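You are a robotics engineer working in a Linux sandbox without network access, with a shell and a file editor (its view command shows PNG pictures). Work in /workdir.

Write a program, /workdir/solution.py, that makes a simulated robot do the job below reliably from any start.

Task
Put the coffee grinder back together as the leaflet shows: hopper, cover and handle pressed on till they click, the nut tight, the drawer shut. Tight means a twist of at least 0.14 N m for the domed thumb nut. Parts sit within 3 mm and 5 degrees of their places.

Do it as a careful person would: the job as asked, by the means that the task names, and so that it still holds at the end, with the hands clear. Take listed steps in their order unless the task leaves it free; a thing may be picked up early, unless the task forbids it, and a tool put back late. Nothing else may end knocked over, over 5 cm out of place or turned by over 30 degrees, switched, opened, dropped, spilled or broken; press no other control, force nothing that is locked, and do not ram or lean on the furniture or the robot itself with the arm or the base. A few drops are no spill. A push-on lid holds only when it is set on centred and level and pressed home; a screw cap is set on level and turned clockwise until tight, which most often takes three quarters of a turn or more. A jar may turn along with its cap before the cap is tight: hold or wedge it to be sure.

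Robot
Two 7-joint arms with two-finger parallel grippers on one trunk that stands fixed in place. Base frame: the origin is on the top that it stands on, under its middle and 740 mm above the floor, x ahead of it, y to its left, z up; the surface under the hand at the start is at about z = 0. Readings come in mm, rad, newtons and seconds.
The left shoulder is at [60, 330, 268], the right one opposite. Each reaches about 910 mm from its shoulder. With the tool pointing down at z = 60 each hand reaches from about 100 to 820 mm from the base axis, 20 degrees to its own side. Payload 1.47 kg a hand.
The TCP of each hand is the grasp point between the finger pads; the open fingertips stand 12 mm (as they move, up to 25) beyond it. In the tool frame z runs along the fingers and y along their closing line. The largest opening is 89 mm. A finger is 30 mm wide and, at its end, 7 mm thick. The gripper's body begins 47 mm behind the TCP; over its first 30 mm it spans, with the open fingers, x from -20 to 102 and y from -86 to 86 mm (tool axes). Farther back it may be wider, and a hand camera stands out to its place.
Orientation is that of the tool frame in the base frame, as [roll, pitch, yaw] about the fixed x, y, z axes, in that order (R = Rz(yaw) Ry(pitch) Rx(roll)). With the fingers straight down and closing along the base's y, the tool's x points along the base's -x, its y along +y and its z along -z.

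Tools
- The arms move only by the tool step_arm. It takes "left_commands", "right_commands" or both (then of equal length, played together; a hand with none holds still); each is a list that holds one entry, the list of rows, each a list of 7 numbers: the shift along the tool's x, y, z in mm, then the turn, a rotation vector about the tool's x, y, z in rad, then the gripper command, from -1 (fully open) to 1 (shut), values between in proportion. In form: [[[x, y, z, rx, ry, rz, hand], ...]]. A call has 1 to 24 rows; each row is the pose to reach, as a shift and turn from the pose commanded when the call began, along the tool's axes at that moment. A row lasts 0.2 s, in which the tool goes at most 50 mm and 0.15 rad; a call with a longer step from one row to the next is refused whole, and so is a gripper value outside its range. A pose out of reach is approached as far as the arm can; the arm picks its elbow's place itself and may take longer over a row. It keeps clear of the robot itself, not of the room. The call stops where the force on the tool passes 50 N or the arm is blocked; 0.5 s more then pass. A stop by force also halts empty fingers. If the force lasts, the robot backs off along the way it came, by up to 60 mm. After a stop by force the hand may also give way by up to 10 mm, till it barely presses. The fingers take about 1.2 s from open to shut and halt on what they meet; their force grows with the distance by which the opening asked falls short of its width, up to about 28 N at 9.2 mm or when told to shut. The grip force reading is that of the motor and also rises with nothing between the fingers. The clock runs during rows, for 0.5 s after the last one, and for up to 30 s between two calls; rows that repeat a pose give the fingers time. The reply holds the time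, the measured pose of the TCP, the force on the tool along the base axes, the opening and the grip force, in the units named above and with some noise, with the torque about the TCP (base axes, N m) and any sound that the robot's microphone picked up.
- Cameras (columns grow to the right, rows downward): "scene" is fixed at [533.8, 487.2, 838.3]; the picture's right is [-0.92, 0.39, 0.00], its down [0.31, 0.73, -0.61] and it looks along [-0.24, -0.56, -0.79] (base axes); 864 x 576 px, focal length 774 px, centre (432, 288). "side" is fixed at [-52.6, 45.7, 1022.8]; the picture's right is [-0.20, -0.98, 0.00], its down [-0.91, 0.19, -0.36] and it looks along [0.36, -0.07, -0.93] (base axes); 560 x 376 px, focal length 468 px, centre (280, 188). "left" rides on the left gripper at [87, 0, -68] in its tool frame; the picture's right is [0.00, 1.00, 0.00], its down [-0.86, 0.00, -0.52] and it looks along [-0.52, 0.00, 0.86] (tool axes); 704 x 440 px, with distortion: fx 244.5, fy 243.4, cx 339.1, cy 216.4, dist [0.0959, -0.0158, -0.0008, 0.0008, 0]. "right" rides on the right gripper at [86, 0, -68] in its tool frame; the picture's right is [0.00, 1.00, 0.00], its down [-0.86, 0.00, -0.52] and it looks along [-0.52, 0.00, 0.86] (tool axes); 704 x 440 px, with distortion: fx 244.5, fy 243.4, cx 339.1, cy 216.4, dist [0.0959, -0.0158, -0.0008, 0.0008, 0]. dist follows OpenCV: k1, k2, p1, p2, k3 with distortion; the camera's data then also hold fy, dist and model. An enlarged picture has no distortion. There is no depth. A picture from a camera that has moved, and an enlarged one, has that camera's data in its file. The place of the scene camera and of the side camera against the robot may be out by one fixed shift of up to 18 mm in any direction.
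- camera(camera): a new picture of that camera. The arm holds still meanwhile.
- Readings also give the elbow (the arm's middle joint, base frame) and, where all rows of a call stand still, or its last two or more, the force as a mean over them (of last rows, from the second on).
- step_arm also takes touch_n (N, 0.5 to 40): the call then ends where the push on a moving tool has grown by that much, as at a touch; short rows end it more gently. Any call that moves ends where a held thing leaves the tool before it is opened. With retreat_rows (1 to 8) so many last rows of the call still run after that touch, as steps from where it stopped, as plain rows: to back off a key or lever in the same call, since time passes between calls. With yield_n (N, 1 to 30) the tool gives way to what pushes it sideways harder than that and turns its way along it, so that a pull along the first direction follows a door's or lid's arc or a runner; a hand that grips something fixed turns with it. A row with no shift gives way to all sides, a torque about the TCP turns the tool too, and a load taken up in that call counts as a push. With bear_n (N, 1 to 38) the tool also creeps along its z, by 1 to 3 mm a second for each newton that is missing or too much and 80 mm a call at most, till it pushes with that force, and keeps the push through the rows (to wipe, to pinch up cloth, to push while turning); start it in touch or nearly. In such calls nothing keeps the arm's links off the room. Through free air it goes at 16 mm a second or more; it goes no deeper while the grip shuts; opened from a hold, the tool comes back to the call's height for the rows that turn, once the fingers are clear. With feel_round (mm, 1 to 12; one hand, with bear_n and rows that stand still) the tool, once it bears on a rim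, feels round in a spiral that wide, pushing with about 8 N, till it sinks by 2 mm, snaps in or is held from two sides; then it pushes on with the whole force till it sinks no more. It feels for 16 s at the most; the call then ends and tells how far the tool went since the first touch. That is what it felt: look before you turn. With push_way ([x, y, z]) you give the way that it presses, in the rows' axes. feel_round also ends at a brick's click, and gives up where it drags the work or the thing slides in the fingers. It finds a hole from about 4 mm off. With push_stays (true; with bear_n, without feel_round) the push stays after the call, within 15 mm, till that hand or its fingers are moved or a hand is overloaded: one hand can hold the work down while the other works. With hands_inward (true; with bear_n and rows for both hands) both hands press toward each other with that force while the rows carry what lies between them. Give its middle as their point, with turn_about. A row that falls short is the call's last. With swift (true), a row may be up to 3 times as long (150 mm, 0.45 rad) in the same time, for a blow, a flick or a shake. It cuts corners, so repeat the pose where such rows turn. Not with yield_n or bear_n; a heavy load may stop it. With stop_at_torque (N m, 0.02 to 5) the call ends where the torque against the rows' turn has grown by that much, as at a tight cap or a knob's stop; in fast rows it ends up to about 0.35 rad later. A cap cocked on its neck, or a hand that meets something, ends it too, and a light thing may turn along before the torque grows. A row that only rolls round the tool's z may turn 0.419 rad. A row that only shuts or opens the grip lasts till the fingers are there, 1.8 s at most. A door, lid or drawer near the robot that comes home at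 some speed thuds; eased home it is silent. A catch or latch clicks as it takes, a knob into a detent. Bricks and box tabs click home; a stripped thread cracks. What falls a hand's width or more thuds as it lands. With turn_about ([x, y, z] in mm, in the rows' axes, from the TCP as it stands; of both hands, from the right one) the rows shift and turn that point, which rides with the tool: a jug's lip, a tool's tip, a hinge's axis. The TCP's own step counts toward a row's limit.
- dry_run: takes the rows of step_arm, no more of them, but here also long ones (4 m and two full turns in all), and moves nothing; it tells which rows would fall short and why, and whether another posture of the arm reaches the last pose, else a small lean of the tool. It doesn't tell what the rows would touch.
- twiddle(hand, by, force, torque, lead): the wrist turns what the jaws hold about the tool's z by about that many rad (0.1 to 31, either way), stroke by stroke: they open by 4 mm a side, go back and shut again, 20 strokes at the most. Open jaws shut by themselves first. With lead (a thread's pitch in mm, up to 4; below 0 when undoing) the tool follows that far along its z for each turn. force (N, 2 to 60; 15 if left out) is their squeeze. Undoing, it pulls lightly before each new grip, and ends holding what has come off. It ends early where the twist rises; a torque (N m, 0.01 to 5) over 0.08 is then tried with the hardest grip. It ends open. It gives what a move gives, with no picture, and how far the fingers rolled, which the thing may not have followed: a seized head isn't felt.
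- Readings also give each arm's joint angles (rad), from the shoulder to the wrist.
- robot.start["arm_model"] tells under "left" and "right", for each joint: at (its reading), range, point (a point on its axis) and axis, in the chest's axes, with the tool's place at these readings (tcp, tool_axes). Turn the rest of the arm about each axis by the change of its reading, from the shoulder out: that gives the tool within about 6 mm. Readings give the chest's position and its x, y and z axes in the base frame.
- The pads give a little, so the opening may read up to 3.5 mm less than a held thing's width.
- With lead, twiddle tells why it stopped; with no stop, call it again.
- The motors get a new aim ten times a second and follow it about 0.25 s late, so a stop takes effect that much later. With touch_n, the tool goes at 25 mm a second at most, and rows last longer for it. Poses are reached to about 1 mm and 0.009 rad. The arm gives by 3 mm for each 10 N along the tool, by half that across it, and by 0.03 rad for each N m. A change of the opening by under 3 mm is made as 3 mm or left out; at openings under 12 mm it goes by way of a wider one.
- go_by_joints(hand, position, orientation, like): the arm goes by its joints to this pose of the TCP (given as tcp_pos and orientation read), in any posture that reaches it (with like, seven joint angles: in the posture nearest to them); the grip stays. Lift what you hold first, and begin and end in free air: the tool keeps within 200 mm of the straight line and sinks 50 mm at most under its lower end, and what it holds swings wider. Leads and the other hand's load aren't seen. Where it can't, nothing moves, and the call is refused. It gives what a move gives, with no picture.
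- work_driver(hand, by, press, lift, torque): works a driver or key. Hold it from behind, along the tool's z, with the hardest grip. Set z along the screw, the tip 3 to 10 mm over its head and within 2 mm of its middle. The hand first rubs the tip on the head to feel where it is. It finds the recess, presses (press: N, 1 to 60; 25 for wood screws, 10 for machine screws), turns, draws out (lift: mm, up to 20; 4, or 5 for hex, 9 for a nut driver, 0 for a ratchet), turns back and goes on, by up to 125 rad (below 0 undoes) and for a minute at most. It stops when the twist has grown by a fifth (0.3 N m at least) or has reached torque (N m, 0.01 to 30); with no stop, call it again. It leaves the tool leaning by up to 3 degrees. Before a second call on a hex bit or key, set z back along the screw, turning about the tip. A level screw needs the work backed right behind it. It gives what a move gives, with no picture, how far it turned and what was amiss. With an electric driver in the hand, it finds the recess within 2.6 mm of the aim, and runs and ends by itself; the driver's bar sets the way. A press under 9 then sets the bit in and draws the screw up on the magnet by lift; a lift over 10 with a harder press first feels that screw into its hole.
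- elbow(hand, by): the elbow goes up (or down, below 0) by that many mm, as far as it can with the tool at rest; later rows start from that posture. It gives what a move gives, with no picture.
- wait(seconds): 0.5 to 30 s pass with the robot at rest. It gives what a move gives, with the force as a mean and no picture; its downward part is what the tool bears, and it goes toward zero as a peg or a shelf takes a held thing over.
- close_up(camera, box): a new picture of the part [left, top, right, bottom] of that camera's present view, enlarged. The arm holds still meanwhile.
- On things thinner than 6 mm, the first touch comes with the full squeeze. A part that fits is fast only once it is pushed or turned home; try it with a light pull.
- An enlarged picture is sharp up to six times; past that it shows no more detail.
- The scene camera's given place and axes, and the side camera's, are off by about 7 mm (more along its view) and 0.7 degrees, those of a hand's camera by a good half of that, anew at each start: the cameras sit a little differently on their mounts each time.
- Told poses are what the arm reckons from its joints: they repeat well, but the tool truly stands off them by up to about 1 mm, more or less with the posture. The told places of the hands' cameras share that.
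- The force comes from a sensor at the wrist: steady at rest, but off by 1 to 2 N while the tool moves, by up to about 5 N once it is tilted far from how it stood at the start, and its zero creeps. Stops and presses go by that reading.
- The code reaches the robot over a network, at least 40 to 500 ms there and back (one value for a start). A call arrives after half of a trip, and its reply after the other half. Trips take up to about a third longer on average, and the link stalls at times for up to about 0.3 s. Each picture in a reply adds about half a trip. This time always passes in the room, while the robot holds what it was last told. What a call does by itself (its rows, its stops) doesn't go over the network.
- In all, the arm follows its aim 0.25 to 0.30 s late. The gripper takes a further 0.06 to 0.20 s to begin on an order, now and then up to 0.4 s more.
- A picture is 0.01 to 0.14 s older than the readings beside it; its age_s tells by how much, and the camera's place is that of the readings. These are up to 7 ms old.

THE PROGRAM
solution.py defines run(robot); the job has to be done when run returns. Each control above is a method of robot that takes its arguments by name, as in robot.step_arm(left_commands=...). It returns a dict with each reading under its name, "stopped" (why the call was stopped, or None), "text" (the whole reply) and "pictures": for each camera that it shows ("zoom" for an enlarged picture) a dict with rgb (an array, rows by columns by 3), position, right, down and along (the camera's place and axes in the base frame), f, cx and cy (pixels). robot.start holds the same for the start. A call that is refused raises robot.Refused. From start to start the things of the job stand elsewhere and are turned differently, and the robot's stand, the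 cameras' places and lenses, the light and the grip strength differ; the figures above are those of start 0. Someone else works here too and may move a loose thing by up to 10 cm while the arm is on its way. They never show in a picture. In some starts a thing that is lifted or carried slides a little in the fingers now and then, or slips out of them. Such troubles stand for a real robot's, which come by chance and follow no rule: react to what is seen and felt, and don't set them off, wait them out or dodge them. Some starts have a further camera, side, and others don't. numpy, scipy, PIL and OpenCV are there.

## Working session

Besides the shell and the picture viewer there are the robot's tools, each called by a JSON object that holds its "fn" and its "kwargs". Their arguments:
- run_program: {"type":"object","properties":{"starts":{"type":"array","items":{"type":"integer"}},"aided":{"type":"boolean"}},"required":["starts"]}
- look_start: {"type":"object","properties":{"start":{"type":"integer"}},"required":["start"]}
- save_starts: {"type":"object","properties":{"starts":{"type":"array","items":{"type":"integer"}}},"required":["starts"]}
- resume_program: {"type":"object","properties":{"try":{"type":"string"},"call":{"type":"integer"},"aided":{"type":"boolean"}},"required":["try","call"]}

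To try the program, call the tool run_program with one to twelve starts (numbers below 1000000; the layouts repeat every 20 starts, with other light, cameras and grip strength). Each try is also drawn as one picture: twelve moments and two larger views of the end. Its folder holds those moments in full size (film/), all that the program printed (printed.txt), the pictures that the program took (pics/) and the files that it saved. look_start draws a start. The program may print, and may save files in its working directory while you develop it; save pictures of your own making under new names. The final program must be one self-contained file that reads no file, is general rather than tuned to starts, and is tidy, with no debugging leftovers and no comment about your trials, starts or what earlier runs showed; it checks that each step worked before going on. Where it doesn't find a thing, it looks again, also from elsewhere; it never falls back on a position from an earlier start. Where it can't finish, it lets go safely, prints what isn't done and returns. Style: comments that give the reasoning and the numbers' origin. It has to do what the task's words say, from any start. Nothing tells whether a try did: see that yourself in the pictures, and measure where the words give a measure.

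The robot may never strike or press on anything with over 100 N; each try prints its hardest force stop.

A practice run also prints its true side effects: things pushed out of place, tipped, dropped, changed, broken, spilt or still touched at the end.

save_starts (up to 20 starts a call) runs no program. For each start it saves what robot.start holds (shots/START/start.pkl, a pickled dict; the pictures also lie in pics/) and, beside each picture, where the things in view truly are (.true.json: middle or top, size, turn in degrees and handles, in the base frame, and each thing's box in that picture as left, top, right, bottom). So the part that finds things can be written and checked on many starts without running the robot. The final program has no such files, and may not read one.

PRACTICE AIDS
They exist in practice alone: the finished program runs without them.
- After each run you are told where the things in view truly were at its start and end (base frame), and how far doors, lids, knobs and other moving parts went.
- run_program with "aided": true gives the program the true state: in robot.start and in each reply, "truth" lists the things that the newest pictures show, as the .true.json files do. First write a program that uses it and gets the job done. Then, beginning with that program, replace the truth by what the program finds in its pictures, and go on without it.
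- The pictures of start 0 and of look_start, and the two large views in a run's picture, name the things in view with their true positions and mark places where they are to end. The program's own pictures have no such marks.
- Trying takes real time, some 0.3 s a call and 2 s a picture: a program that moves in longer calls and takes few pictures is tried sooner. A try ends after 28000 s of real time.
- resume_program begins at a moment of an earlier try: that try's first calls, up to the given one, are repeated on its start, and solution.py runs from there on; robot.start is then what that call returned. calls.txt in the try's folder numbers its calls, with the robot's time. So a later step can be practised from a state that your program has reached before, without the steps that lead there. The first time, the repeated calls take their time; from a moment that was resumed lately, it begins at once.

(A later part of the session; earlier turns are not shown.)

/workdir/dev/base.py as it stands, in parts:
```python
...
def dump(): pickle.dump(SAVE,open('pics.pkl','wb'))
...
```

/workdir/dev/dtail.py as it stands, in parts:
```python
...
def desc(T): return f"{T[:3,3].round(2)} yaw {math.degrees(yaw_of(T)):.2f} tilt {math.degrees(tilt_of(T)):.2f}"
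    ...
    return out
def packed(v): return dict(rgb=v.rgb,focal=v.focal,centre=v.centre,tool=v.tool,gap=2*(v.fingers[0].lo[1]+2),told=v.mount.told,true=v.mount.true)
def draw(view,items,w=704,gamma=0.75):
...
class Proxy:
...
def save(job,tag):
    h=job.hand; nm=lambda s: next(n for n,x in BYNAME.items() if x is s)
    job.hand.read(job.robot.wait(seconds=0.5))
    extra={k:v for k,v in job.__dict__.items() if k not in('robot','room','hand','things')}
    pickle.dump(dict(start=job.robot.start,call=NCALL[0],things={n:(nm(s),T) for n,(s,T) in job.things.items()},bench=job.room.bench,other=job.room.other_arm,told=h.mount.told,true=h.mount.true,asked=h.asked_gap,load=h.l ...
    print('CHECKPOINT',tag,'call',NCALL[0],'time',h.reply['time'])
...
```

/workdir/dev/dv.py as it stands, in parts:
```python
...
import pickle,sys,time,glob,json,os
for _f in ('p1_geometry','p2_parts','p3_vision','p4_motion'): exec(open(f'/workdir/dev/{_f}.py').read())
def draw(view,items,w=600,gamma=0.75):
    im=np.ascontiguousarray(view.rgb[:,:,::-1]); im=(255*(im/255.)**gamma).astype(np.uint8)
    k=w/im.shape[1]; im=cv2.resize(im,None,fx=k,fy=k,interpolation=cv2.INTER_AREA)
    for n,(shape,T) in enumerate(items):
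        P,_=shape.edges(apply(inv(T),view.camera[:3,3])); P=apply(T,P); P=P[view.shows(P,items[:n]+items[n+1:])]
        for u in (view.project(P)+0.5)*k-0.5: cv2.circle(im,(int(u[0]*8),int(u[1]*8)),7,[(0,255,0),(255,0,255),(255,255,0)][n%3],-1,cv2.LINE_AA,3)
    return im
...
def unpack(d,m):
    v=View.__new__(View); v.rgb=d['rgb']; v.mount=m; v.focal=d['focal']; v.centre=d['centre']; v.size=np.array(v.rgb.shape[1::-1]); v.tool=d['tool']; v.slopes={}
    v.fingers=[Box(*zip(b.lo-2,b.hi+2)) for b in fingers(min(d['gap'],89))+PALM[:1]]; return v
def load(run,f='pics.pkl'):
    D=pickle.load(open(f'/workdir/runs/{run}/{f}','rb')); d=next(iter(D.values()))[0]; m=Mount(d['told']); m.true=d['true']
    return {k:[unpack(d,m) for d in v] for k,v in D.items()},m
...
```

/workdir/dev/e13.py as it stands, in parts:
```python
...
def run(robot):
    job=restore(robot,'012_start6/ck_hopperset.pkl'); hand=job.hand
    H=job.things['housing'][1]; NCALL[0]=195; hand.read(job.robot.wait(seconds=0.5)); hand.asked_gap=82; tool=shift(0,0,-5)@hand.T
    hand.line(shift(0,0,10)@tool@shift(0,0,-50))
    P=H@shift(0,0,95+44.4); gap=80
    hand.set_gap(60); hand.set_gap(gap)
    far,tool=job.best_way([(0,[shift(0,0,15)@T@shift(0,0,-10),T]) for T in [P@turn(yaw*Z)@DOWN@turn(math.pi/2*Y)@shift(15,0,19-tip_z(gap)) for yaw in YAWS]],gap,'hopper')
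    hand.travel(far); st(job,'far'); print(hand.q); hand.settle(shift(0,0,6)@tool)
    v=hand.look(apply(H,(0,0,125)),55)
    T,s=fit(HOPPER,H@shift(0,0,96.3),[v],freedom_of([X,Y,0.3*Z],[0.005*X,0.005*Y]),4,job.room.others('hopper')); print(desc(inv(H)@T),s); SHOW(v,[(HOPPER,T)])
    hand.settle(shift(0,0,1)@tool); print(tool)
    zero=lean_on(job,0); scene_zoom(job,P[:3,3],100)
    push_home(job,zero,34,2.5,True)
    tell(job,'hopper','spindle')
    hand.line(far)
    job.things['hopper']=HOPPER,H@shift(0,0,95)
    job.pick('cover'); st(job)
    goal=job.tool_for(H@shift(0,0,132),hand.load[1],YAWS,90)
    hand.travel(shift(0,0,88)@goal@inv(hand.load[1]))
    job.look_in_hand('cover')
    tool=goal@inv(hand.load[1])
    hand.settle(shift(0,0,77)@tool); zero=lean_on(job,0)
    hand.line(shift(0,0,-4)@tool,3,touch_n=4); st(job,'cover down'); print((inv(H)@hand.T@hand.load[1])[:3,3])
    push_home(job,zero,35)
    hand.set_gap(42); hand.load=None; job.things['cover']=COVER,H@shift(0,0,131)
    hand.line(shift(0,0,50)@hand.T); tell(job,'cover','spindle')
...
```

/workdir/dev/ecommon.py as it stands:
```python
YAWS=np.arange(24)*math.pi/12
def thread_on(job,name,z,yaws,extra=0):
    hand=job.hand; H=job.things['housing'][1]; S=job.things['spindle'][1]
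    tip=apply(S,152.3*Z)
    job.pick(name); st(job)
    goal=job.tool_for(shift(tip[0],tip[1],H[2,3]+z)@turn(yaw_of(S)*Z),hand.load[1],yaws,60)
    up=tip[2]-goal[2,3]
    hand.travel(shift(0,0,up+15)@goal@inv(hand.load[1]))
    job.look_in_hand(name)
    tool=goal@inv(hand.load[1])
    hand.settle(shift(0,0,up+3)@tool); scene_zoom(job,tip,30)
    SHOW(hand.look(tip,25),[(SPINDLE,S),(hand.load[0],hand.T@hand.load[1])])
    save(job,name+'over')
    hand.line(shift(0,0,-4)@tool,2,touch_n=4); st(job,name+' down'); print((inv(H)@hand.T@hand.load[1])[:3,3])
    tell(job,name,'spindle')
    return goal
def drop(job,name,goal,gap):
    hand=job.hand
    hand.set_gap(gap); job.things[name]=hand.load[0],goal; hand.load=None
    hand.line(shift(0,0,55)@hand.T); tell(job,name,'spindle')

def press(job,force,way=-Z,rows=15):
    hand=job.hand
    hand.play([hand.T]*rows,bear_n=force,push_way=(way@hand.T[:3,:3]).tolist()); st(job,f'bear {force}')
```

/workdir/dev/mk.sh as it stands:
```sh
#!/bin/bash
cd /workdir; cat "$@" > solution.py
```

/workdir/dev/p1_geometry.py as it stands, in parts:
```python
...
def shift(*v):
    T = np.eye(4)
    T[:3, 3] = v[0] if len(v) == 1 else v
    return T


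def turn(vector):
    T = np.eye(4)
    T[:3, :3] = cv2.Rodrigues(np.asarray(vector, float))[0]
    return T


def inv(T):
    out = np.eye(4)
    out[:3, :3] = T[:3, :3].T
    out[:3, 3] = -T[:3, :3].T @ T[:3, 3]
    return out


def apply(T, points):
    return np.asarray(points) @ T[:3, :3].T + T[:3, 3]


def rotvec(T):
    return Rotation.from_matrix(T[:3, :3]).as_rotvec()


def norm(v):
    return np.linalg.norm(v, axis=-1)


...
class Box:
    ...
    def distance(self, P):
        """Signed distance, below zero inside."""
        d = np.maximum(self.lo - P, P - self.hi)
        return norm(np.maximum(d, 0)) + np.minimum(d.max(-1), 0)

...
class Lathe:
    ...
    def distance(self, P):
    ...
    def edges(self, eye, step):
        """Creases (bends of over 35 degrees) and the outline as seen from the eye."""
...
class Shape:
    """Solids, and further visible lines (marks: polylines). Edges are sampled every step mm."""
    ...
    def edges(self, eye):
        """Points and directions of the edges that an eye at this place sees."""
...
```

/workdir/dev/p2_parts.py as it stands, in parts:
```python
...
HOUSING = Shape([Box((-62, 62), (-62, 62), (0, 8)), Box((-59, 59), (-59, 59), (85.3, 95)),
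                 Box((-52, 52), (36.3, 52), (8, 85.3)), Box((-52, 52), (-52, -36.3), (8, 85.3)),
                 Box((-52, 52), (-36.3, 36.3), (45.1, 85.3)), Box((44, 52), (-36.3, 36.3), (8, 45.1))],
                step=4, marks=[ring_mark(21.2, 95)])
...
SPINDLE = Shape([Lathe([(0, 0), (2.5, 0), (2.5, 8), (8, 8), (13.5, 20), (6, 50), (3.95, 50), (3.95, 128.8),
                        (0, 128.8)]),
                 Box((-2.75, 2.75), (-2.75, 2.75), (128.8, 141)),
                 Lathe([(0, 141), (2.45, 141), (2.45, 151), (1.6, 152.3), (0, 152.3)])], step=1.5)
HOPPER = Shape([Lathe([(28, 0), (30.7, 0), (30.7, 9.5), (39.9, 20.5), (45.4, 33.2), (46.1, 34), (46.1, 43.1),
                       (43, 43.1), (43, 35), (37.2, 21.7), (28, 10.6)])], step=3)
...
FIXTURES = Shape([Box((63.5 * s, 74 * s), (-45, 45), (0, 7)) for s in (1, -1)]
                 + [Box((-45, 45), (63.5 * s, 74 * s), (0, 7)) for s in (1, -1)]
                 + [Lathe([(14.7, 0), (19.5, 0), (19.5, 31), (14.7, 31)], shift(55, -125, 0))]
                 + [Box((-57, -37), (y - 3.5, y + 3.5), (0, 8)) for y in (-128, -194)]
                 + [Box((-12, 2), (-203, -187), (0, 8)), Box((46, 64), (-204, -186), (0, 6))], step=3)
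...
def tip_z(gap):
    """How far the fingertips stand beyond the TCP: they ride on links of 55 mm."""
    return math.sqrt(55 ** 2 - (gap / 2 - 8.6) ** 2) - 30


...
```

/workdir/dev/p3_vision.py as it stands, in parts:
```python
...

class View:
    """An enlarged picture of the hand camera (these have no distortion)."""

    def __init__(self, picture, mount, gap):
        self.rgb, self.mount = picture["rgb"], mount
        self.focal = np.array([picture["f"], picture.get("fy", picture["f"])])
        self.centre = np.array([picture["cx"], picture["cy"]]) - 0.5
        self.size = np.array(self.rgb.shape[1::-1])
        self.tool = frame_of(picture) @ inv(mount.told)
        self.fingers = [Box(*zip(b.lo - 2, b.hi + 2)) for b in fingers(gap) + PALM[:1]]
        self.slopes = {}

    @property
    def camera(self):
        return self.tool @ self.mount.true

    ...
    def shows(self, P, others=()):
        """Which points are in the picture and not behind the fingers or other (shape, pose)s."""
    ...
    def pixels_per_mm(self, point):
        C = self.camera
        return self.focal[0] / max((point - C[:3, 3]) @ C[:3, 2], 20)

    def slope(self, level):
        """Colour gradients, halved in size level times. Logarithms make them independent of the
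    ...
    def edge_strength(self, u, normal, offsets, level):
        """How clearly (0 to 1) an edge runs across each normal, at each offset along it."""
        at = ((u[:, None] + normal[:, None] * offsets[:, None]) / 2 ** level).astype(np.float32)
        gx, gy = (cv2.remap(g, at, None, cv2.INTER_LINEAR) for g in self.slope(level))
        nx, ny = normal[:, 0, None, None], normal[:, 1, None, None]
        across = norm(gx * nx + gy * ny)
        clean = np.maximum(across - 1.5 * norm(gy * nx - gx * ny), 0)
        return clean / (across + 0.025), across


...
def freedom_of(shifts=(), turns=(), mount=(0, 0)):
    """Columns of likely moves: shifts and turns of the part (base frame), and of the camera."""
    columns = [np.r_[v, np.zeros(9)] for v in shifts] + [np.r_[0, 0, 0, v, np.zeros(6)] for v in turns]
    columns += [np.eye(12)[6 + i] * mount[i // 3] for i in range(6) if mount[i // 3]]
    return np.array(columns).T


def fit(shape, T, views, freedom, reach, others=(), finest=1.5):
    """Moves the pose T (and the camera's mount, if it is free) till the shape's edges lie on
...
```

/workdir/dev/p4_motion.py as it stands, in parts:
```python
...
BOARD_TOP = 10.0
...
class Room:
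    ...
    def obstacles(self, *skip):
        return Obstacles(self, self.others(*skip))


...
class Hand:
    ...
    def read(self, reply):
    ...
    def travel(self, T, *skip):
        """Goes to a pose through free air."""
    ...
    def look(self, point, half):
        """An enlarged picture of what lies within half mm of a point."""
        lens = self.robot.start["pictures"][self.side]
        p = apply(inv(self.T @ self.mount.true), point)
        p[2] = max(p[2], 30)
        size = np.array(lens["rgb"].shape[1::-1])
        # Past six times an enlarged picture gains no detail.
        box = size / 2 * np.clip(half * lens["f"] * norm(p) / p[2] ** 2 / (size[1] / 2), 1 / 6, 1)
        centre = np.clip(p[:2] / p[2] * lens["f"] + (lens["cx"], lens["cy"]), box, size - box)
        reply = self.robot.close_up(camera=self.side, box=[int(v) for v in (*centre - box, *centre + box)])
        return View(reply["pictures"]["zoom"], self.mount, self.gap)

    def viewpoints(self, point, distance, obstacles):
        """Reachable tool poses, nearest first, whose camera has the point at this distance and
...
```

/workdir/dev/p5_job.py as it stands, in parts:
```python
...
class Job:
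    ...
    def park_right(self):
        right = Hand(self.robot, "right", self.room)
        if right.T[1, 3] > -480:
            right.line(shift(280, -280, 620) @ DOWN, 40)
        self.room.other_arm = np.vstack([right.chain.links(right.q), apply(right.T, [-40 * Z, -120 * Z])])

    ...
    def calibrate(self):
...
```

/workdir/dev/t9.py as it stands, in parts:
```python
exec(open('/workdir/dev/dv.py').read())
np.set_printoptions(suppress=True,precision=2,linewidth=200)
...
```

View /workdir/v/a.png

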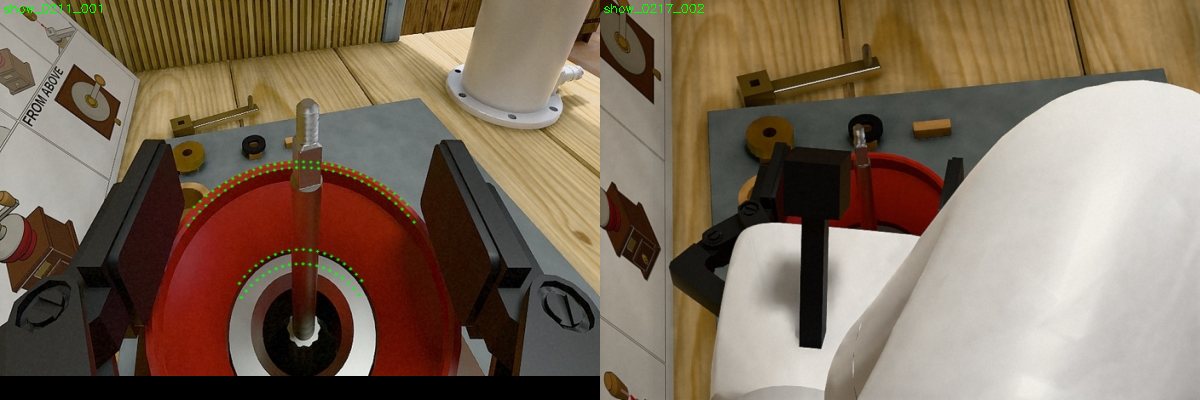

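```bash
cd /workdir; python3 - <<'EOF'
s=open('dev/e13.py').read()
s=s.replace("turn(math.pi/2*Y)@shift(15,0,19-tip_z(gap))","turn((math.pi/2-0.025)*Y)@shift(15,0,6-tip_z(gap))").replace("gap=80","gap=82")
s=s.replace("    job.things['hopper']=HOPPER,H@shift(0,0,95)\n","    job.things['hopper']=HOPPER,H@shift(0,0,95)\n    save(job,'hopper'); return\n")
open('dev/e13.py','w').write(s)
EOF
dev/mk.sh dev/p[1-5]_*.py dev/dtail.py dev/ecommon.py dev/e13.py
```

```text
(no output)
```

{"fn": "resume_program", "kwargs": {"try": "014_start6", "call": 195, "aided": true}}

```text
start 6: the program ran to its end; ended at 282 s after 34 calls; force stops 0; side effects: none; picture: runs/027_start6/film.png
truly, at the start (base frame, mm): grounds drawer middle [256.0, -319.0, 29.0], turned 98.0 degrees; burr ring middle [173.0, 72.0, 26.0], turned 12.0 degrees; burr spindle middle [425.0, -230.0, 86.0], turned -90.0 degrees; knurled collar middle [425.0, -300.0, 20.0], turned -90.0 degrees; fibre washer middle [365.0, -300.0, 20.0], turned -90.0 degrees; grinder crank middle [397.0, -364.0, 12.0], turned -169.0 degrees; bean hopper middle [425.0, 26.0, 32.0], turned 165.0 degrees; hopper cover middle [293.0, 65.0, 29.0], turned -90.0 degrees; domed thumb nut middle [370.0, -230.0, 20.0], turned -90.0 degrees; crank handle middle [236.0, 163.0, 17.0], turned 17.0 degrees; grinder housing middle [370.0, -105.0, 58.0], turned -90.0 degrees; blue hand towel middle [158.0, -537.0, 585.0], its own corners [[285.0, -536.0, 433.0], [48.0, -529.0, 444.0], [23.0, -540.0, 456.0], [293.0, -547.0, 461.0]], 6% lying open; coffee grinder leaflet middle [586.0, -257.0, 133.0], turned -91.0 degrees; coffee grinder work board middle [315.0, -105.0, 21.0], turned -90.0 degrees
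truly, at the end (base frame, mm): grounds drawer middle [354.0, -105.0, 39.0], turned -90.0 degrees; burr ring middle [371.0, -106.0, 99.0], turned 4.0 degrees; burr spindle middle [370.0, -105.0, 139.0], turned -87.0 degrees; knurled collar middle [425.0, -300.0, 20.0], turned -90.0 degrees; fibre washer middle [365.0, -300.0, 20.0], turned -90.0 degrees; grinder crank middle [397.0, -364.0, 12.0], turned -169.0 degrees; bean hopper middle [371.0, -105.0, 127.0], turned -68.0 degrees; hopper cover middle [293.0, 65.0, 29.0], turned -90.0 degrees; domed thumb nut middle [370.0, -230.0, 20.0], turned -90.0 degrees; crank handle middle [236.0, 163.0, 17.0], turned 17.0 degrees; grinder housing middle [371.0, -105.0, 58.0], turned -90.0 degrees; coffee grinder work board middle [315.0, -105.0, 21.0], turned -90.0 degrees; coffee grinder leaflet middle [586.0, -257.0, 133.0], turned -91.0 degrees; blue hand towel middle [158.0, -537.0, 585.0], its own corners [[285.0, -536.0, 433.0], [48.0, -529.0, 444.0], [23.0, -540.0, 456.0], [293.0, -547.0, 461.0]], 6% lying open
3 ways
  far t 257.1 [375.2 -86.4 180.5] F [-0.5  0.3  0.3] M [0.09 0.   0.12] gap 81.6 
[ 0.309  0.382  0.159  2.283  1.712  1.408 -2.674]
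[-0.58  2.13 96.02] yaw -0.00 tilt 0.35 0.18032007447914894
[[ -0.006  -0.967  -0.253 372.871]
 [ -0.024   0.253  -0.967 -96.392]
 [  1.      0.     -0.025 165.716]
 [  0.      0.      0.      1.   ]]
  push t 268.3 [372.7 -96.7 164.6] F [-0.4  0.2  0.4] M [ 0.08 -0.01  0.12] gap 81.6 
  push t 269.6 [372.7 -96.7 164.4] F [-0.9  0.4  6. ] M [0.   0.08 0.11] gap 81.6 
  push t 270.8 [372.9 -97.  164.3] F [-1.9  2.  10.6] M [-0.01  0.16  0.1 ] gap 81.6 
  push t 272.1 [372.7 -97.  164.1] F [-1.5  2.3 14.6] M [-0.03  0.2   0.15] gap 82.0 
  push t 273.3 [372.4 -97.1 163.8] F [-2.1  2.2 20.1] M [0.03 0.17 0.15] gap 82.0 
  push t 274.5 [372.8 -96.8 163.1] F [-2.5  4.1 23.9] M [0.01 0.39 0.12] gap 82.0 heard: snap
  push t 275.8 [372.8 -96.9 163.1] F [-2.1  4.5 29.2] M [0.08 0.48 0.11] gap 82.0 
  push t 277.0 [372.8 -96.9 163.1] F [-2.5  3.8 32.7] M [0.08 0.57 0.14] gap 82.0 
  push t 278.2 [372.8 -96.9 163. ] F [-1.7  2.9 38.1] M [0.13 0.68 0.14] gap 82.0 
  off t 279.3 [369.5 -93.2 169.8] F [-0.9  0.3  0.6] M [ 0.12 -0.02  0.18] gap 81.6 
  TRUTH {'name': 'burr spindle', 'centre': [370.0, -105.0, 139.0], 'yaw': -87.0, 'tilt': 0, 'foot_top_z': [63.0, 215.0]}
  TRUTH {'name': 'bean hopper', 'centre': [371.0, -105.0, 127.0], 'yaw': -68.0, 'tilt': 0, 'foot_top_z': [105.0, 148.0]}
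CHECKPOINT hopper call 229 time 281.6
```

```bash
cd /workdir; python3 - <<'EOF'
import cv2,numpy as np
ims=[]
for s in range(20):
    im=cv2.imread(f'shots/{s}/pics/000_scene.png')[90:576,230:700]
    im=cv2.resize(im,(376,389),interpolation=cv2.INTER_AREA); cv2.putText(im,str(s),(5,20),0,0.7,(0,255,0),2); ims.append(im)
cv2.imwrite('v/a.png',np.vstack([np.hstack(ims[i:i+5]) for i in range(0,20,5)]))
EOF
```

```text
(no output)
```

View /workdir/v/a.png

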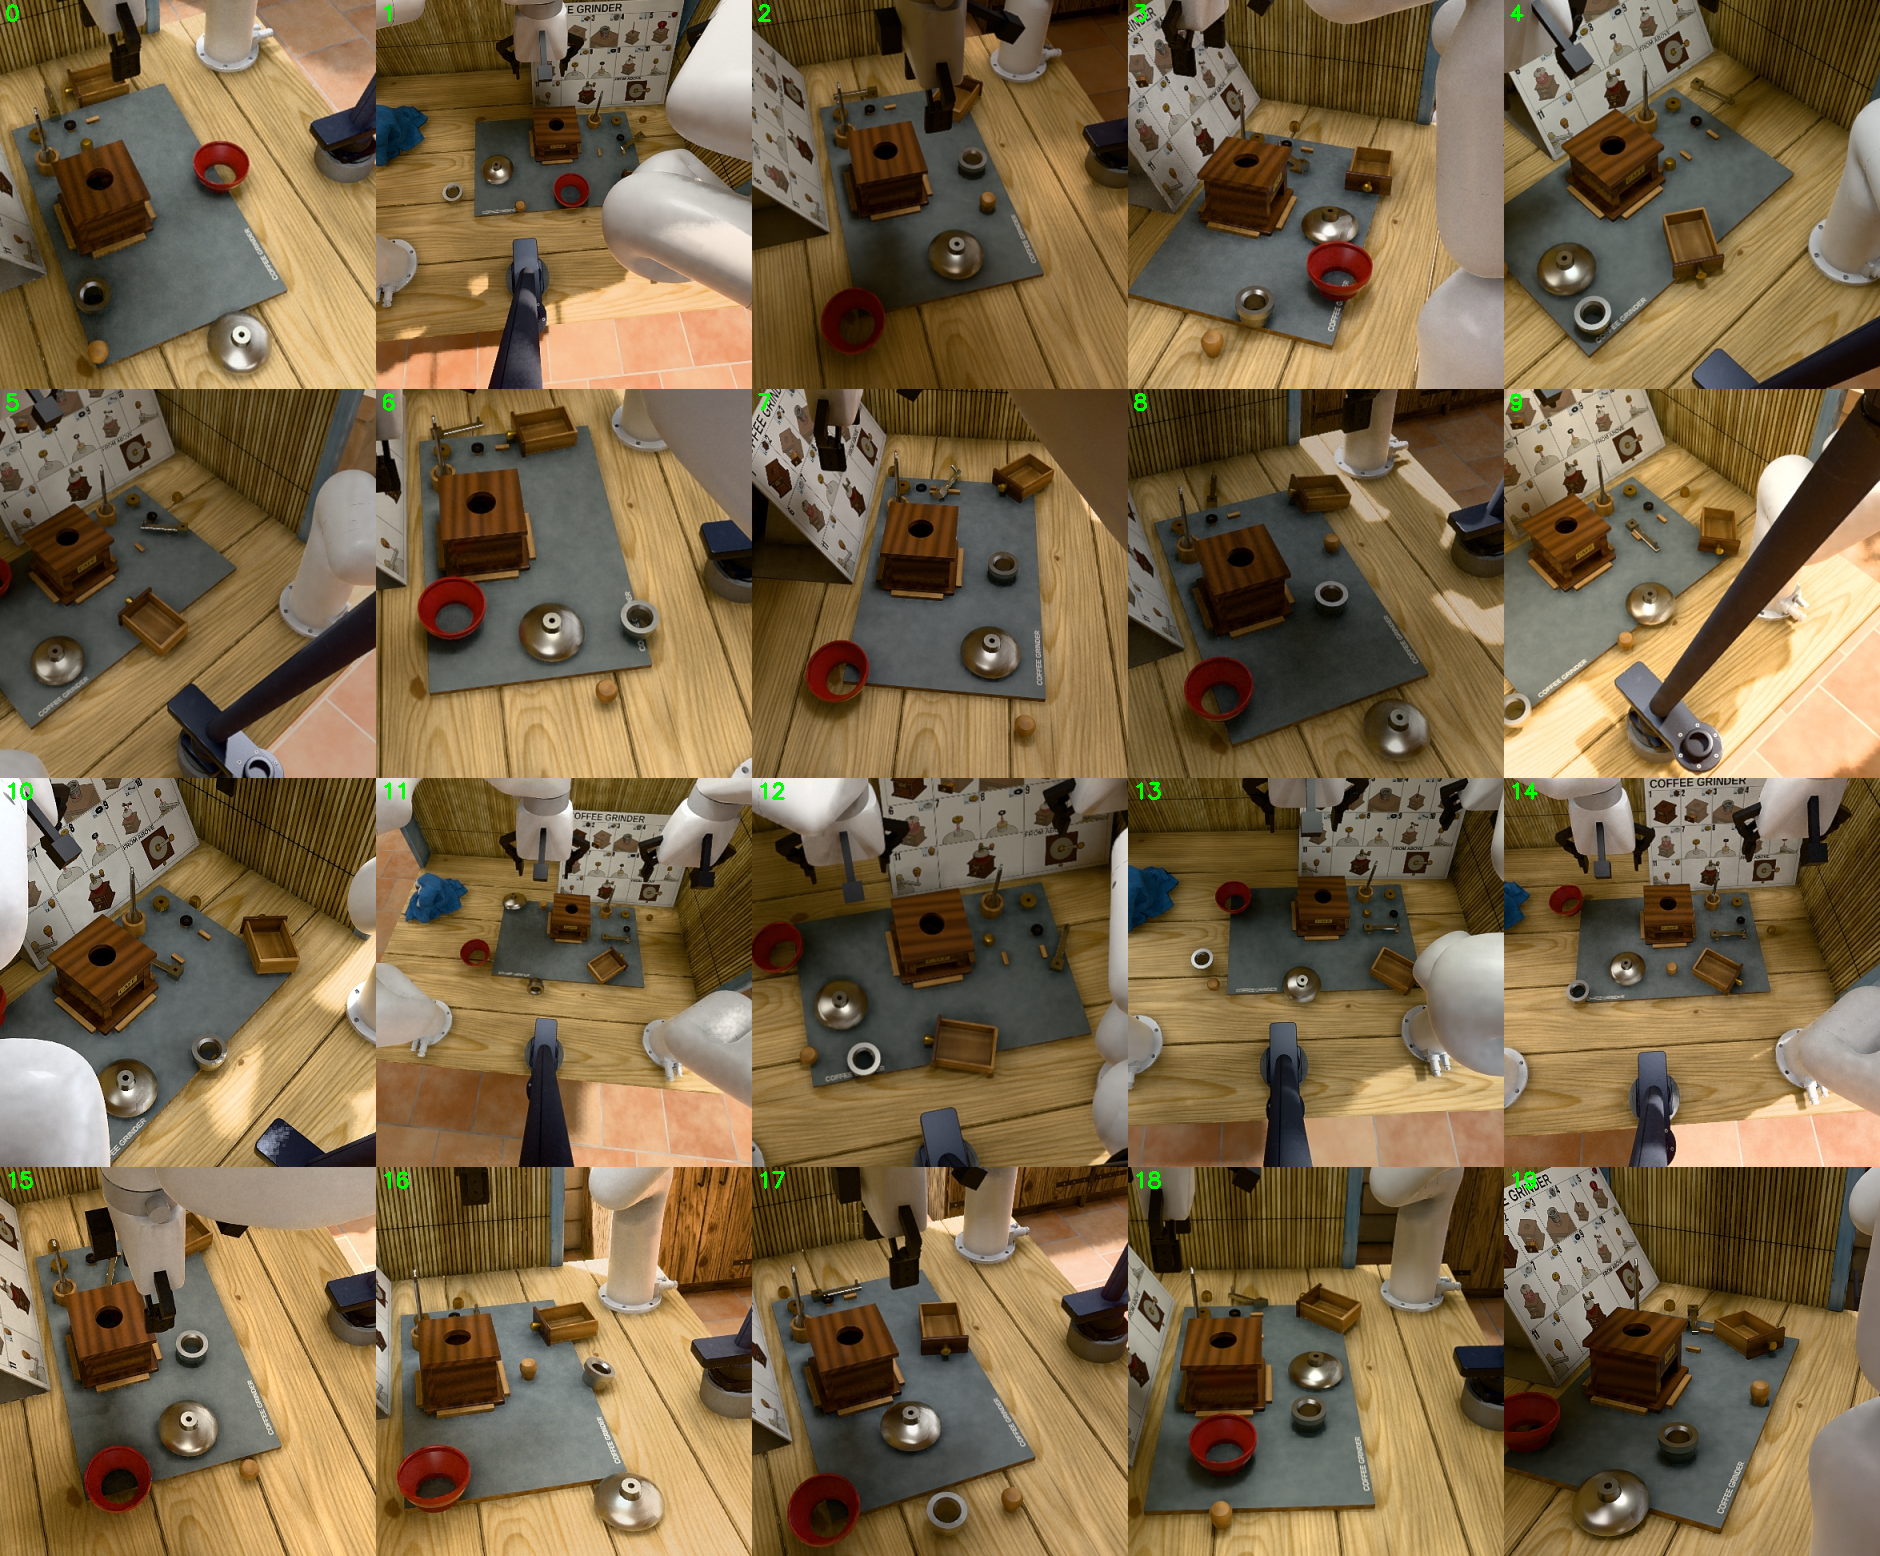

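```bash
cd /workdir; python3 - <<'EOF'
import pickle,json,numpy as np
for s in range(20):
    d=pickle.load(open(f'shots/{s}/start.pkl','rb'))
    t={x['name']:x for x in json.load(open(f'shots/{s}/pics/000_scene.true.json'))['things']}
    g=lambda n:(lambda x:'%d,%d/%d'%(x['centre'][0],x['centre'][1],x['tilt']) if x else '-')(t.get(n))
    print(s,np.round(d['left_tcp_pos']).astype(int),np.round(d['right_tcp_pos']).astype(int),round(d['left_joint angles'][6],1),'H',g('grinder housing'),t['grinder housing']['yaw'],'dr',g('grounds drawer'),'ri',g('burr ring'),'ho',g('bean hopper'),'co',g('hopper cover'),'cr',g('grinder crank'),'nu',g('domed thumb nut'),'ha',g('crank handle'))
print(d['left_orientation'],d['pictures']['left']['rgb'].shape)
import glob
v=pickle.load(open(sorted(glob.glob('runs/026*/show*.pkl'))[0],'rb')); print(v['rgb'].shape,v['focal'])
EOF
```

```text
0 [391 -26 390] [ 306 -347  382] -2.3 H 420,-55/0 -90.0 dr 342,-329/0 ri 486,87/0 ho 217,-45/0 co 318,223/2 cr 430,-324/7 nu 402,-197/0 ha 507,165/0
1 [387 -61 293] [ 321 -391  357] -2.2 H 370,-105/0 -90.0 dr 208,-317/0 ri 230,183/0 ho 202,-128/0 co 293,65/0 cr 350,-333/13 nu 432,-389/0 ha 175,7/0
2 [385  72 333] [ 212 -581  308] -2.5 H 420,-55/0 -90.0 dr 233,-240/0 ri 261,-55/0 ho 522,196/10 co 343,115/0 cr 435,-307/90 nu 420,-180/0 ha 262,36/0
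3 [463  -9 303] [ 304 -348  356] -2.4 H 420,-55/0 -90.0 dr 241,-196/0 ri 326,165/0 ho 233,74/0 co 276,-43/0 cr 393,-208/13 nu 426,-339/0 ha 360,230/0
4 [390 -23 360] [ 336 -318  371] -2.3 H 420,-155/0 -90.0 dr 231,-147/0 ri 248,41/0 ho 518,97/10 co 343,15/0 cr 453,-438/0 nu 378,-244/0 ha 413,92/0
5 [392   4 392] [ 202 -588  352] -2.4 H 420,-55/0 -90.0 dr 229,-83/0 ri 307,210/0 ho 486,88/0 co 280,81/0 cr 373,-245/0 nu 429,-333/0 ha 424,217/0
6 [463   3 335] [ 365 -390  353] -2.4 H 370,-105/0 -90.0 dr 256,-319/0 ri 173,72/0 ho 425,26/0 co 293,65/0 cr 397,-364/0 nu 370,-230/0 ha 236,163/0
7 [515  12 329] [ 315 -339  334] -2.5 H 420,-55/0 -90.0 dr 243,-288/0 ri 279,-48/0 ho 516,180/12 co 297,112/0 cr 389,-271/42 nu 502,-309/0 ha 248,229/0
8 [319  28 397] [ 331 -323  359] -2.3 H 420,-55/0 -90.0 dr 209,-241/10 ri 296,13/0 ho 510,114/0 co 301,238/0 cr 385,-347/0 nu 401,-164/0 ha 241,-103/0
9 [384 -76 367] [ 187 -711  268] -2.2 H 370,-105/0 -90.0 dr 212,-352/8 ri 172,152/0 ho 337,167/0 co 183,-144/0 cr 312,-240/0 nu 352,-394/0 ha 152,-60/0
10 [462  23 324] [ 400 -353  289] -2.5 H 420,-55/0 -90.0 dr 279,-308/8 ri 217,-71/0 ho 522,113/19 co 274,47/0 cr 394,-149/0 nu 439,-303/0 ha 327,225/0
11 [319  31 369] [ 318 -229  376] -2.3 H 420,-55/0 -90.0 dr 273,-180/0 ri 186,39/75 ho 274,237/0 co 507,147/13 cr 373,-210/0 nu 478,-339/0 ha 483,38/0
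12 [385  68 292] [ 373 -274  330] -2.4 H 370,-55/0 -90.0 dr 183,-63/0 ri 186,92/0 ho 407,204/11 co 293,115/0 cr 325,-284/0 nu 363,-160/0 ha 211,178/0
13 [318 -40 397] [ 390 -364  318] -2.2 H 370,-105/0 -90.0 dr 200,-278/0 ri 249,189/0 ho 413,118/0 co 181,-48/0 cr 323,-260/0 nu 370,-230/0 ha 186,160/0
14 [387  59 290] [ 321 -224  374] -2.5 H 420,-55/0 -90.0 dr 265,-170/0 ri 233,165/0 ho 495,211/10 co 294,54/0 cr 373,-210/0 nu 388,-330/0 ha 281,-55/0
15 [386  62 314] [ 198 -589  343] -2.5 H 420,-55/0 -90.0 dr 253,-246/0 ri 298,-11/0 ho 464,174/0 co 343,115/0 cr 390,-203/5 nu 477,-312/0 ha 278,203/0
16 [391 -26 381] [ 352 -402  324] -2.3 H 420,-105/0 -90.0 dr 226,-227/0 ri 203,-74/23 ho 473,113/0 co 229,173/2 cr 373,-260/0 nu 403,-366/0 ha 310,-104/0
17 [387  62 329] [ 414 -337  304] -2.5 H 420,-55/0 -90.0 dr 252,-94/0 ri 372,226/0 ho 519,176/12 co 367,72/0 cr 393,-271/0 nu 487,-314/0 ha 282,234/0
18 [463  23 312] [ 380 -350  347] -2.5 H 420,-55/0 -90.0 dr 243,-253/0 ri 293,32/0 ho 415,96/0 co 274,-83/0 cr 394,-311/11 nu 475,-329/0 ha 414,195/0
19 [392  -2 386] [ 350 -302  329] -2.4 H 420,-55/0 -90.0 dr 292,-242/0 ri 305,77/0 ho 506,120/0 co 346,194/11 cr 406,-278/0 nu 474,-332/0 ha 235,-77/0
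[-3.141, 0.0, 3.141] (440, 704, 3)
(442, 704, 3) [424.8 424.8]
```

```bash
cd /workdir; cat > dev/p4b_search.py <<'EOF'

# ============================================================================
# Searching the bench for a part
# ============================================================================

class Survey:
    """Wide views of a patch of the bench, prepared for trying a shape at every place in it."""

    GRID, TILE, POINTS, BINS = 4.0, 20, 64, 8
    outlines = {}

    def __init__(self, views, low, high):
        self.views = views
        xs, ys = (np.arange(a, b, self.GRID) for a, b in zip(low, high))
        self.xy = np.stack(np.meshgrid(xs, ys, indexing="ij"), -1).reshape(-1, 2)
        cells = np.stack(np.meshgrid(np.arange(len(xs)), np.arange(len(ys)), indexing="ij"), -1) // self.TILE
        tile = (cells @ [1000, 1]).ravel()
        self.tiles = [np.flatnonzero(tile == t) for t in np.unique(tile)]
        self.maps = [self.edge_maps(view) for view in views]

    def edge_maps(self, view):
        """For each direction, how much clearer than round about an edge runs within 2.5 mm."""
        level = int(view.scale > 2.2)
        gx, gy = view.slope(level)
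        scale = view.scale / 2 ** level
        size = 2 * round(2.2 * scale) + 1
        maps = []
        for angle in np.arange(self.BINS) * math.pi / self.BINS:
            clear = clearness(gx, gy, math.cos(angle), math.sin(angle))[0]
            clear = cv2.dilate(clear, cv2.getStructuringElement(cv2.MORPH_ELLIPSE, (size, size)))
            clear = cv2.GaussianBlur(clear, (0, 0), scale) - cv2.blur(clear, (round(25 * scale),) * 2)
            clear[[0, -1]] = clear[:, [0, -1]] = 0
            maps.append(clear)
        return np.array(maps), level

    def outline(self, shape, way):
        """Some of the shape's edge points as seen from a direction; kept for each 10 degrees."""
        key = shape, tuple(np.round(6 * way / norm(way)))
        if key not in self.outlines:
            P, tangent = shape.edges(shape.middle + 330 * np.array(key[1]) / norm(key[1]))
            pick = np.linspace(0, len(P) - 1, self.POINTS).astype(int)
            self.outlines[key] = P[pick] - shape.middle, tangent[pick]
        return self.outlines[key]

    def scores(self, shape, R, middles, seen):
        """The match for the shape turned by R with its middle at each place; seen tells for each
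        view which places it shows."""
        total = np.zeros(len(middles))
        for view, (maps, level), shown in zip(self.views, self.maps, seen):
            if not shown.any():
                continue
            back, eye = inv(view.camera), view.camera[:3, 3]
            height, width = maps.shape[1:]
            lens = np.eye(3)
            lens[:2] = np.column_stack([np.diag(view.focal), view.centre + 0.5]) / 2 ** level
            for tile in self.tiles:
                tile = tile[shown[tile]]
                if not len(tile):
                    continue
                centre = middles[tile].mean(0)
                P, tangent = self.outline(shape, (eye - centre) @ R)
                P, tangent = P @ (lens @ back[:3, :3] @ R).T, tangent @ (lens @ back[:3, :3] @ R).T
                A = apply(back, middles[tile]) @ lens.T
                at = A.mean(0) + P
                along = tangent[:, :2] * at[:, 2:] - at[:, :2] * tangent[:, 2:]
                bins = np.round(np.arctan2(along[:, 0], -along[:, 1]) / math.pi * self.BINS).astype(np.int32)
                u, v, w = (a[:, None] + p for a, p in zip(A.T.astype(np.float32), P.T.astype(np.float32)))
                u, v = np.clip(u / w, 0, width - 1).astype(np.int32), np.clip(v / w, 0, height - 1).astype(np.int32)
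                total[tile] += maps.ravel().take((bins % self.BINS * height + v) * width + u).mean(1)
        # Where few views see a place, a good match may be luck.
        return total / (seen.sum(0) + 1.0)

    def candidates(self, shape, stances, others, count):
        """The best few poses that lie apart. A stance is an orientation, and the height of the
        shape's lowest point at each place (NaN where it can't stand like that)."""
        level = np.nan_to_num(stances[0][1])
        places = np.column_stack([self.xy, level + min(shape.middle[2], 25)])
        seen = np.array([view.shows(places, others) for view in self.views])
        for other, T in others:
            seen &= other.distance(apply(inv(T), places)) > 3
        found = []
        for R, lowest in stances:
            possible = ~np.isnan(lowest)
            rise = -((shape.cloud - shape.middle) @ R[2]).min()
            middles = np.column_stack([self.xy, np.nan_to_num(lowest) + rise])
            scores = self.scores(shape, R, middles, seen & possible)
            for _ in range(count):
                best = scores.argmax()
                T = shift(middles[best])
                T[:3, :3] = R
                found.append((scores[best], T @ shift(-shape.middle)))
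                scores[norm(self.xy - self.xy[best]) < 20] = 0
        kept = []
        for score, T in sorted(found, key=lambda f: -f[0]):
            if all(norm(apply(T, shape.middle) - apply(K, shape.middle)) > 14
                   or norm(rotvec(inv(K) @ T)) > 0.6 for _, K in kept):
                kept.append((score, T))
                if len(kept) == count:
                    break
        return kept
EOF
python3 - <<'EOF'
s=open('/workdir/dev/p3_vision.py').read()
s=s.replace('''class View:
    """An enlarged picture of the hand camera (these have no distortion)."""

    def __init__(self, picture, mount, gap):
''','''def clearness(gx, gy, nx, ny):
    """How clearly (0 to 1) colour gradients show an edge with this normal, and their size along it.
    A gradient of 0.025 a pixel, about that of the bench's wood grain, counts half."""
    across = norm(gx * nx + gy * ny)
    return np.maximum(across - 1.5 * norm(gy * nx - gx * ny), 0) / (across + 0.025), across


class View:
    """An enlarged picture of the hand camera (these have no distortion), aimed at a point."""

    def __init__(self, picture, mount, gap, aim):
''')
s=s.replace('''        self.slopes = {}
''','''        self.slopes = {}
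        self.scale = self.pixels_per_mm(aim)
''')
s=s.replace('''        nx, ny = normal[:, 0, None, None], normal[:, 1, None, None]
        across = norm(gx * nx + gy * ny)
        clean = np.maximum(across - 1.5 * norm(gy * nx - gx * ny), 0)
        return clean / (across + 0.025), across
''','''        return clearness(gx, gy, normal[:, 0, None, None], normal[:, 1, None, None])
''')
open('/workdir/dev/p3_vision.py','w').write(s)
s=open('/workdir/dev/p4_motion.py').read()
s=s.replace('self.mount, self.gap)','self.mount, self.gap, point)')
open('/workdir/dev/p4_motion.py','w').write(s)
s=open('/workdir/dev/dtail.py').read()
s=s.replace("def packed(v): return dict(rgb=v.rgb,","def packed(v): return dict(scale=v.scale,rgb=v.rgb,")
open('/workdir/dev/dtail.py','w').write(s)
s=open('/workdir/dev/dv.py').read()
s=s.replace("'p4_motion')","'p4_motion','p4b_search')").replace("v.slopes={}","v.slopes={}; v.scale=d.get('scale',1.5)")
open('/workdir/dev/dv.py','w').write(s)
EOF
cat > dev/e14.py <<'EOF'
def wide(job,point,count,half=150,distance=340):
    views,ways=[],[]
    for T,back in job.hand.viewpoints(point,distance,job.room.obstacles()):
        if back[2]>0.76 and all(back@w<0.85 for w in ways):
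            job.hand.travel(T); views.append(job.hand.look(point,half)); ways.append(back)
            if len(views)==count: break
    return views
def run(robot):
    job=Job(Proxy(robot,robot.start)); hand=job.hand; D={}
    job.park_right()
    t=time.time()
    D['first']=views=wide(job,np.array([380,-70,50.]),3,220,430)
    S=Survey(views,(250,-280),(560,140))
    c=S.candidates(HOUSING,[(np.eye(3),np.full(len(S.xy),BOARD_TOP))],[],3)
    print([(round(s,2),T[:3,3]) for s,T in c],time.time()-t)
    H,s=fit(HOUSING,c[0][1],views,freedom_of(5*np.eye(3),[0.02*Z]),14,finest=3); print(desc(H),s)
    job.things['housing']=HOUSING,H; job.room.bench=shift(H[:3,3]); job.things['fixtures']=FIXTURES,job.room.bench
    job.things['spindle']=SPINDLE,job.room.bench@shift(55,-125,0)
    job.things['any']=Shape([Box((100,560),(-450,300),(60,61))],step=20),np.eye(4)
    D['cal']=job.calibrate(); H=job.things['housing'][1]
    D['survey']=[]
    for x,y in ((430,130),(240,130),(240,-110),(430,-110),(430,-320),(240,-320)):
        v=wide(job,np.array([x,y,15.]),3); print(x,y,len(v),time.time()-t); D['survey']+=v
    r=job.robot.camera(camera='scene')
    pickle.dump({k:[packed(v) for v in vs] for k,vs in D.items()},open('pics.pkl','wb'))
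    pickle.dump(dict(H=H,truth=r.get('truth'),start=robot.start.get('truth')),open('meta.pkl','wb'))
EOF
dev/mk.sh dev/p[1-5]*.py dev/dtail.py dev/e14.py
```

```text
(no output)
```

{"fn": "run_program", "kwargs": {"starts": [7,9], "aided": true}}

```text
start 7: the program ran to its end; ended at 77 s after 51 calls; force stops 0; side effects: none; picture: runs/028_start7/film.png
truly, at the start (base frame, mm): grounds drawer middle [243.0, -288.0, 29.0], turned 134.0 degrees; burr ring middle [279.0, -48.0, 26.0], turned 119.0 degrees; burr spindle middle [475.0, -180.0, 86.0], turned -90.0 degrees; knurled collar middle [475.0, -250.0, 20.0], turned -90.0 degrees; fibre washer middle [439.0, -258.0, 12.0], turned -91.0 degrees; grinder crank middle [389.0, -271.0, 24.0], turned -112.0 degrees; bean hopper middle [516.0, 180.0, 27.0], turned -87.0 degrees; hopper cover middle [297.0, 112.0, 29.0], turned 81.0 degrees; domed thumb nut middle [502.0, -309.0, 10.0], turned -59.0 degrees; crank handle middle [248.0, 229.0, 17.0], turned -38.0 degrees; grinder housing middle [420.0, -55.0, 58.0], turned -90.0 degrees; coffee grinder leaflet middle [630.0, -220.0, 133.0], turned -90.0 degrees; coffee grinder work board middle [365.0, -55.0, 21.0], turned -90.0 degrees
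truly, at the end (base frame, mm): grounds drawer middle [243.0, -288.0, 29.0], turned 134.0 degrees; burr ring middle [279.0, -48.0, 26.0], turned 119.0 degrees; burr spindle middle [475.0, -180.0, 86.0], turned -90.0 degrees; knurled collar middle [475.0, -250.0, 20.0], turned -90.0 degrees; fibre washer middle [439.0, -258.0, 12.0], turned -91.0 degrees; grinder crank middle [389.0, -271.0, 24.0], turned -112.0 degrees; bean hopper middle [516.0, 180.0, 27.0], turned -87.0 degrees; hopper cover middle [297.0, 112.0, 29.0], turned 81.0 degrees; domed thumb nut middle [502.0, -309.0, 10.0], turned -59.0 degrees; crank handle middle [248.0, 229.0, 17.0], turned -38.0 degrees; grinder housing middle [420.0, -55.0, 58.0], turned -90.0 degrees; coffee grinder work board middle [365.0, -55.0, 21.0], turned -90.0 degrees; coffee grinder leaflet middle [630.0, -220.0, 133.0], turned -90.0 degrees
[(np.float64(0.15), array([422., -56.,  10.])), (np.float64(0.06), array([402., -56.,  10.])), (np.float64(0.06), array([450., -56.,  10.]))] 14.098976850509644
[422.11 -55.96   8.79] yaw -0.52 tilt 0.00 0.11331669620496457
housing [420.89 -56.02  10.45] yaw -0.11 tilt 0.00 0.32233905138044083 [[ 1.     0.01  -0.005  1.591]
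 [-0.01   1.    -0.003  0.402]
 [ 0.004  0.003  1.     4.084]
 [ 0.     0.     0.     1.   ]]
430 130 3 45.51267218589783
240 130 3 54.49060082435608
240 -110 3 63.246439933776855
430 -110 3 71.35749459266663
430 -320 2 76.94699954986572
240 -320 1 79.7981641292572

start 9: the program ran to its end; ended at 91 s after 53 calls; force stops 0; side effects: none; picture: runs/028_start9/film.png
truly, at the start (base frame, mm): grounds drawer middle [212.0, -352.0, 28.0], turned -136.0 degrees; burr ring middle [172.0, 152.0, 16.0], turned -123.0 degrees; burr spindle middle [425.0, -230.0, 86.0], turned -90.0 degrees; knurled collar middle [425.0, -300.0, 20.0], turned -90.0 degrees; fibre washer middle [365.0, -300.0, 20.0], turned -90.0 degrees; grinder crank middle [312.0, -240.0, 22.0], turned 178.0 degrees; bean hopper middle [337.0, 167.0, 22.0], turned 28.0 degrees; hopper cover middle [183.0, -144.0, 29.0], turned -176.0 degrees; domed thumb nut middle [352.0, -394.0, 10.0], turned -146.0 degrees; crank handle middle [152.0, -60.0, 17.0], turned 53.0 degrees; grinder housing middle [370.0, -105.0, 58.0], turned -90.0 degrees; blue hand towel middle [158.0, -537.0, 585.0], its own corners [[285.0, -536.0, 433.0], [48.0, -530.0, 444.0], [23.0, -539.0, 456.0], [293.0, -546.0, 461.0]], 6% lying open; coffee grinder work board middle [315.0, -105.0, 21.0], turned -90.0 degrees; coffee grinder leaflet middle [585.0, -256.0, 133.0], turned -88.0 degrees
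truly, at the end (base frame, mm): grounds drawer middle [212.0, -352.0, 28.0], turned -136.0 degrees; burr ring middle [172.0, 152.0, 16.0], turned -123.0 degrees; burr spindle middle [425.0, -230.0, 86.0], turned -90.0 degrees; knurled collar middle [425.0, -300.0, 20.0], turned -90.0 degrees; fibre washer middle [365.0, -300.0, 20.0], turned -90.0 degrees; grinder crank middle [312.0, -240.0, 22.0], turned 178.0 degrees; bean hopper middle [337.0, 167.0, 22.0], turned 28.0 degrees; hopper cover middle [183.0, -144.0, 29.0], turned -176.0 degrees; domed thumb nut middle [352.0, -394.0, 10.0], turned -146.0 degrees; crank handle middle [152.0, -60.0, 17.0], turned 53.0 degrees; grinder housing middle [370.0, -105.0, 58.0], turned -90.0 degrees; coffee grinder work board middle [315.0, -105.0, 21.0], turned -90.0 degrees; blue hand towel middle [158.0, -537.0, 585.0], its own corners [[285.0, -536.0, 433.0], [48.0, -529.0, 444.0], [23.0, -540.0, 456.0], [293.0, -547.0, 461.0]], 6% lying open; coffee grinder leaflet middle [585.0, -256.0, 133.0], turned -88.0 degrees
[(np.float64(0.14), array([ 370., -104.,   10.])), (np.float64(0.05), array([ 330., -104.,   10.])), (np.float64(0.05), array([ 350., -108.,   10.]))] 14.9902184009552
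[ 368.37 -104.69   10.2 ] yaw -0.34 tilt 0.00 0.09620303901396757
housing [ 369.3  -104.96    9.68] yaw 0.31 tilt 0.00 0.34687897875046536 [[ 1.     0.006  0.007  0.201]
 [-0.006  1.    -0.001  0.011]
 [-0.007  0.001  1.    -3.605]
 [ 0.     0.     0.     1.   ]]
430 130 3 50.04818677902222
240 130 3 59.32872033119202
240 -110 3 69.50992918014526
430 -110 3 80.96278381347656
430 -320 3 91.95214319229126
240 -320 2 98.00605273246765
```

```bash
cd /workdir; cat > dev/t10.py <<'EOF'
exec(open('/workdir/dev/dv.py').read())
V,m=load('028_start9')
tile([draw(v,[],400) for v in V['survey']],4)
EOF
python3 dev/t10.py
```

```text
(no output)
```

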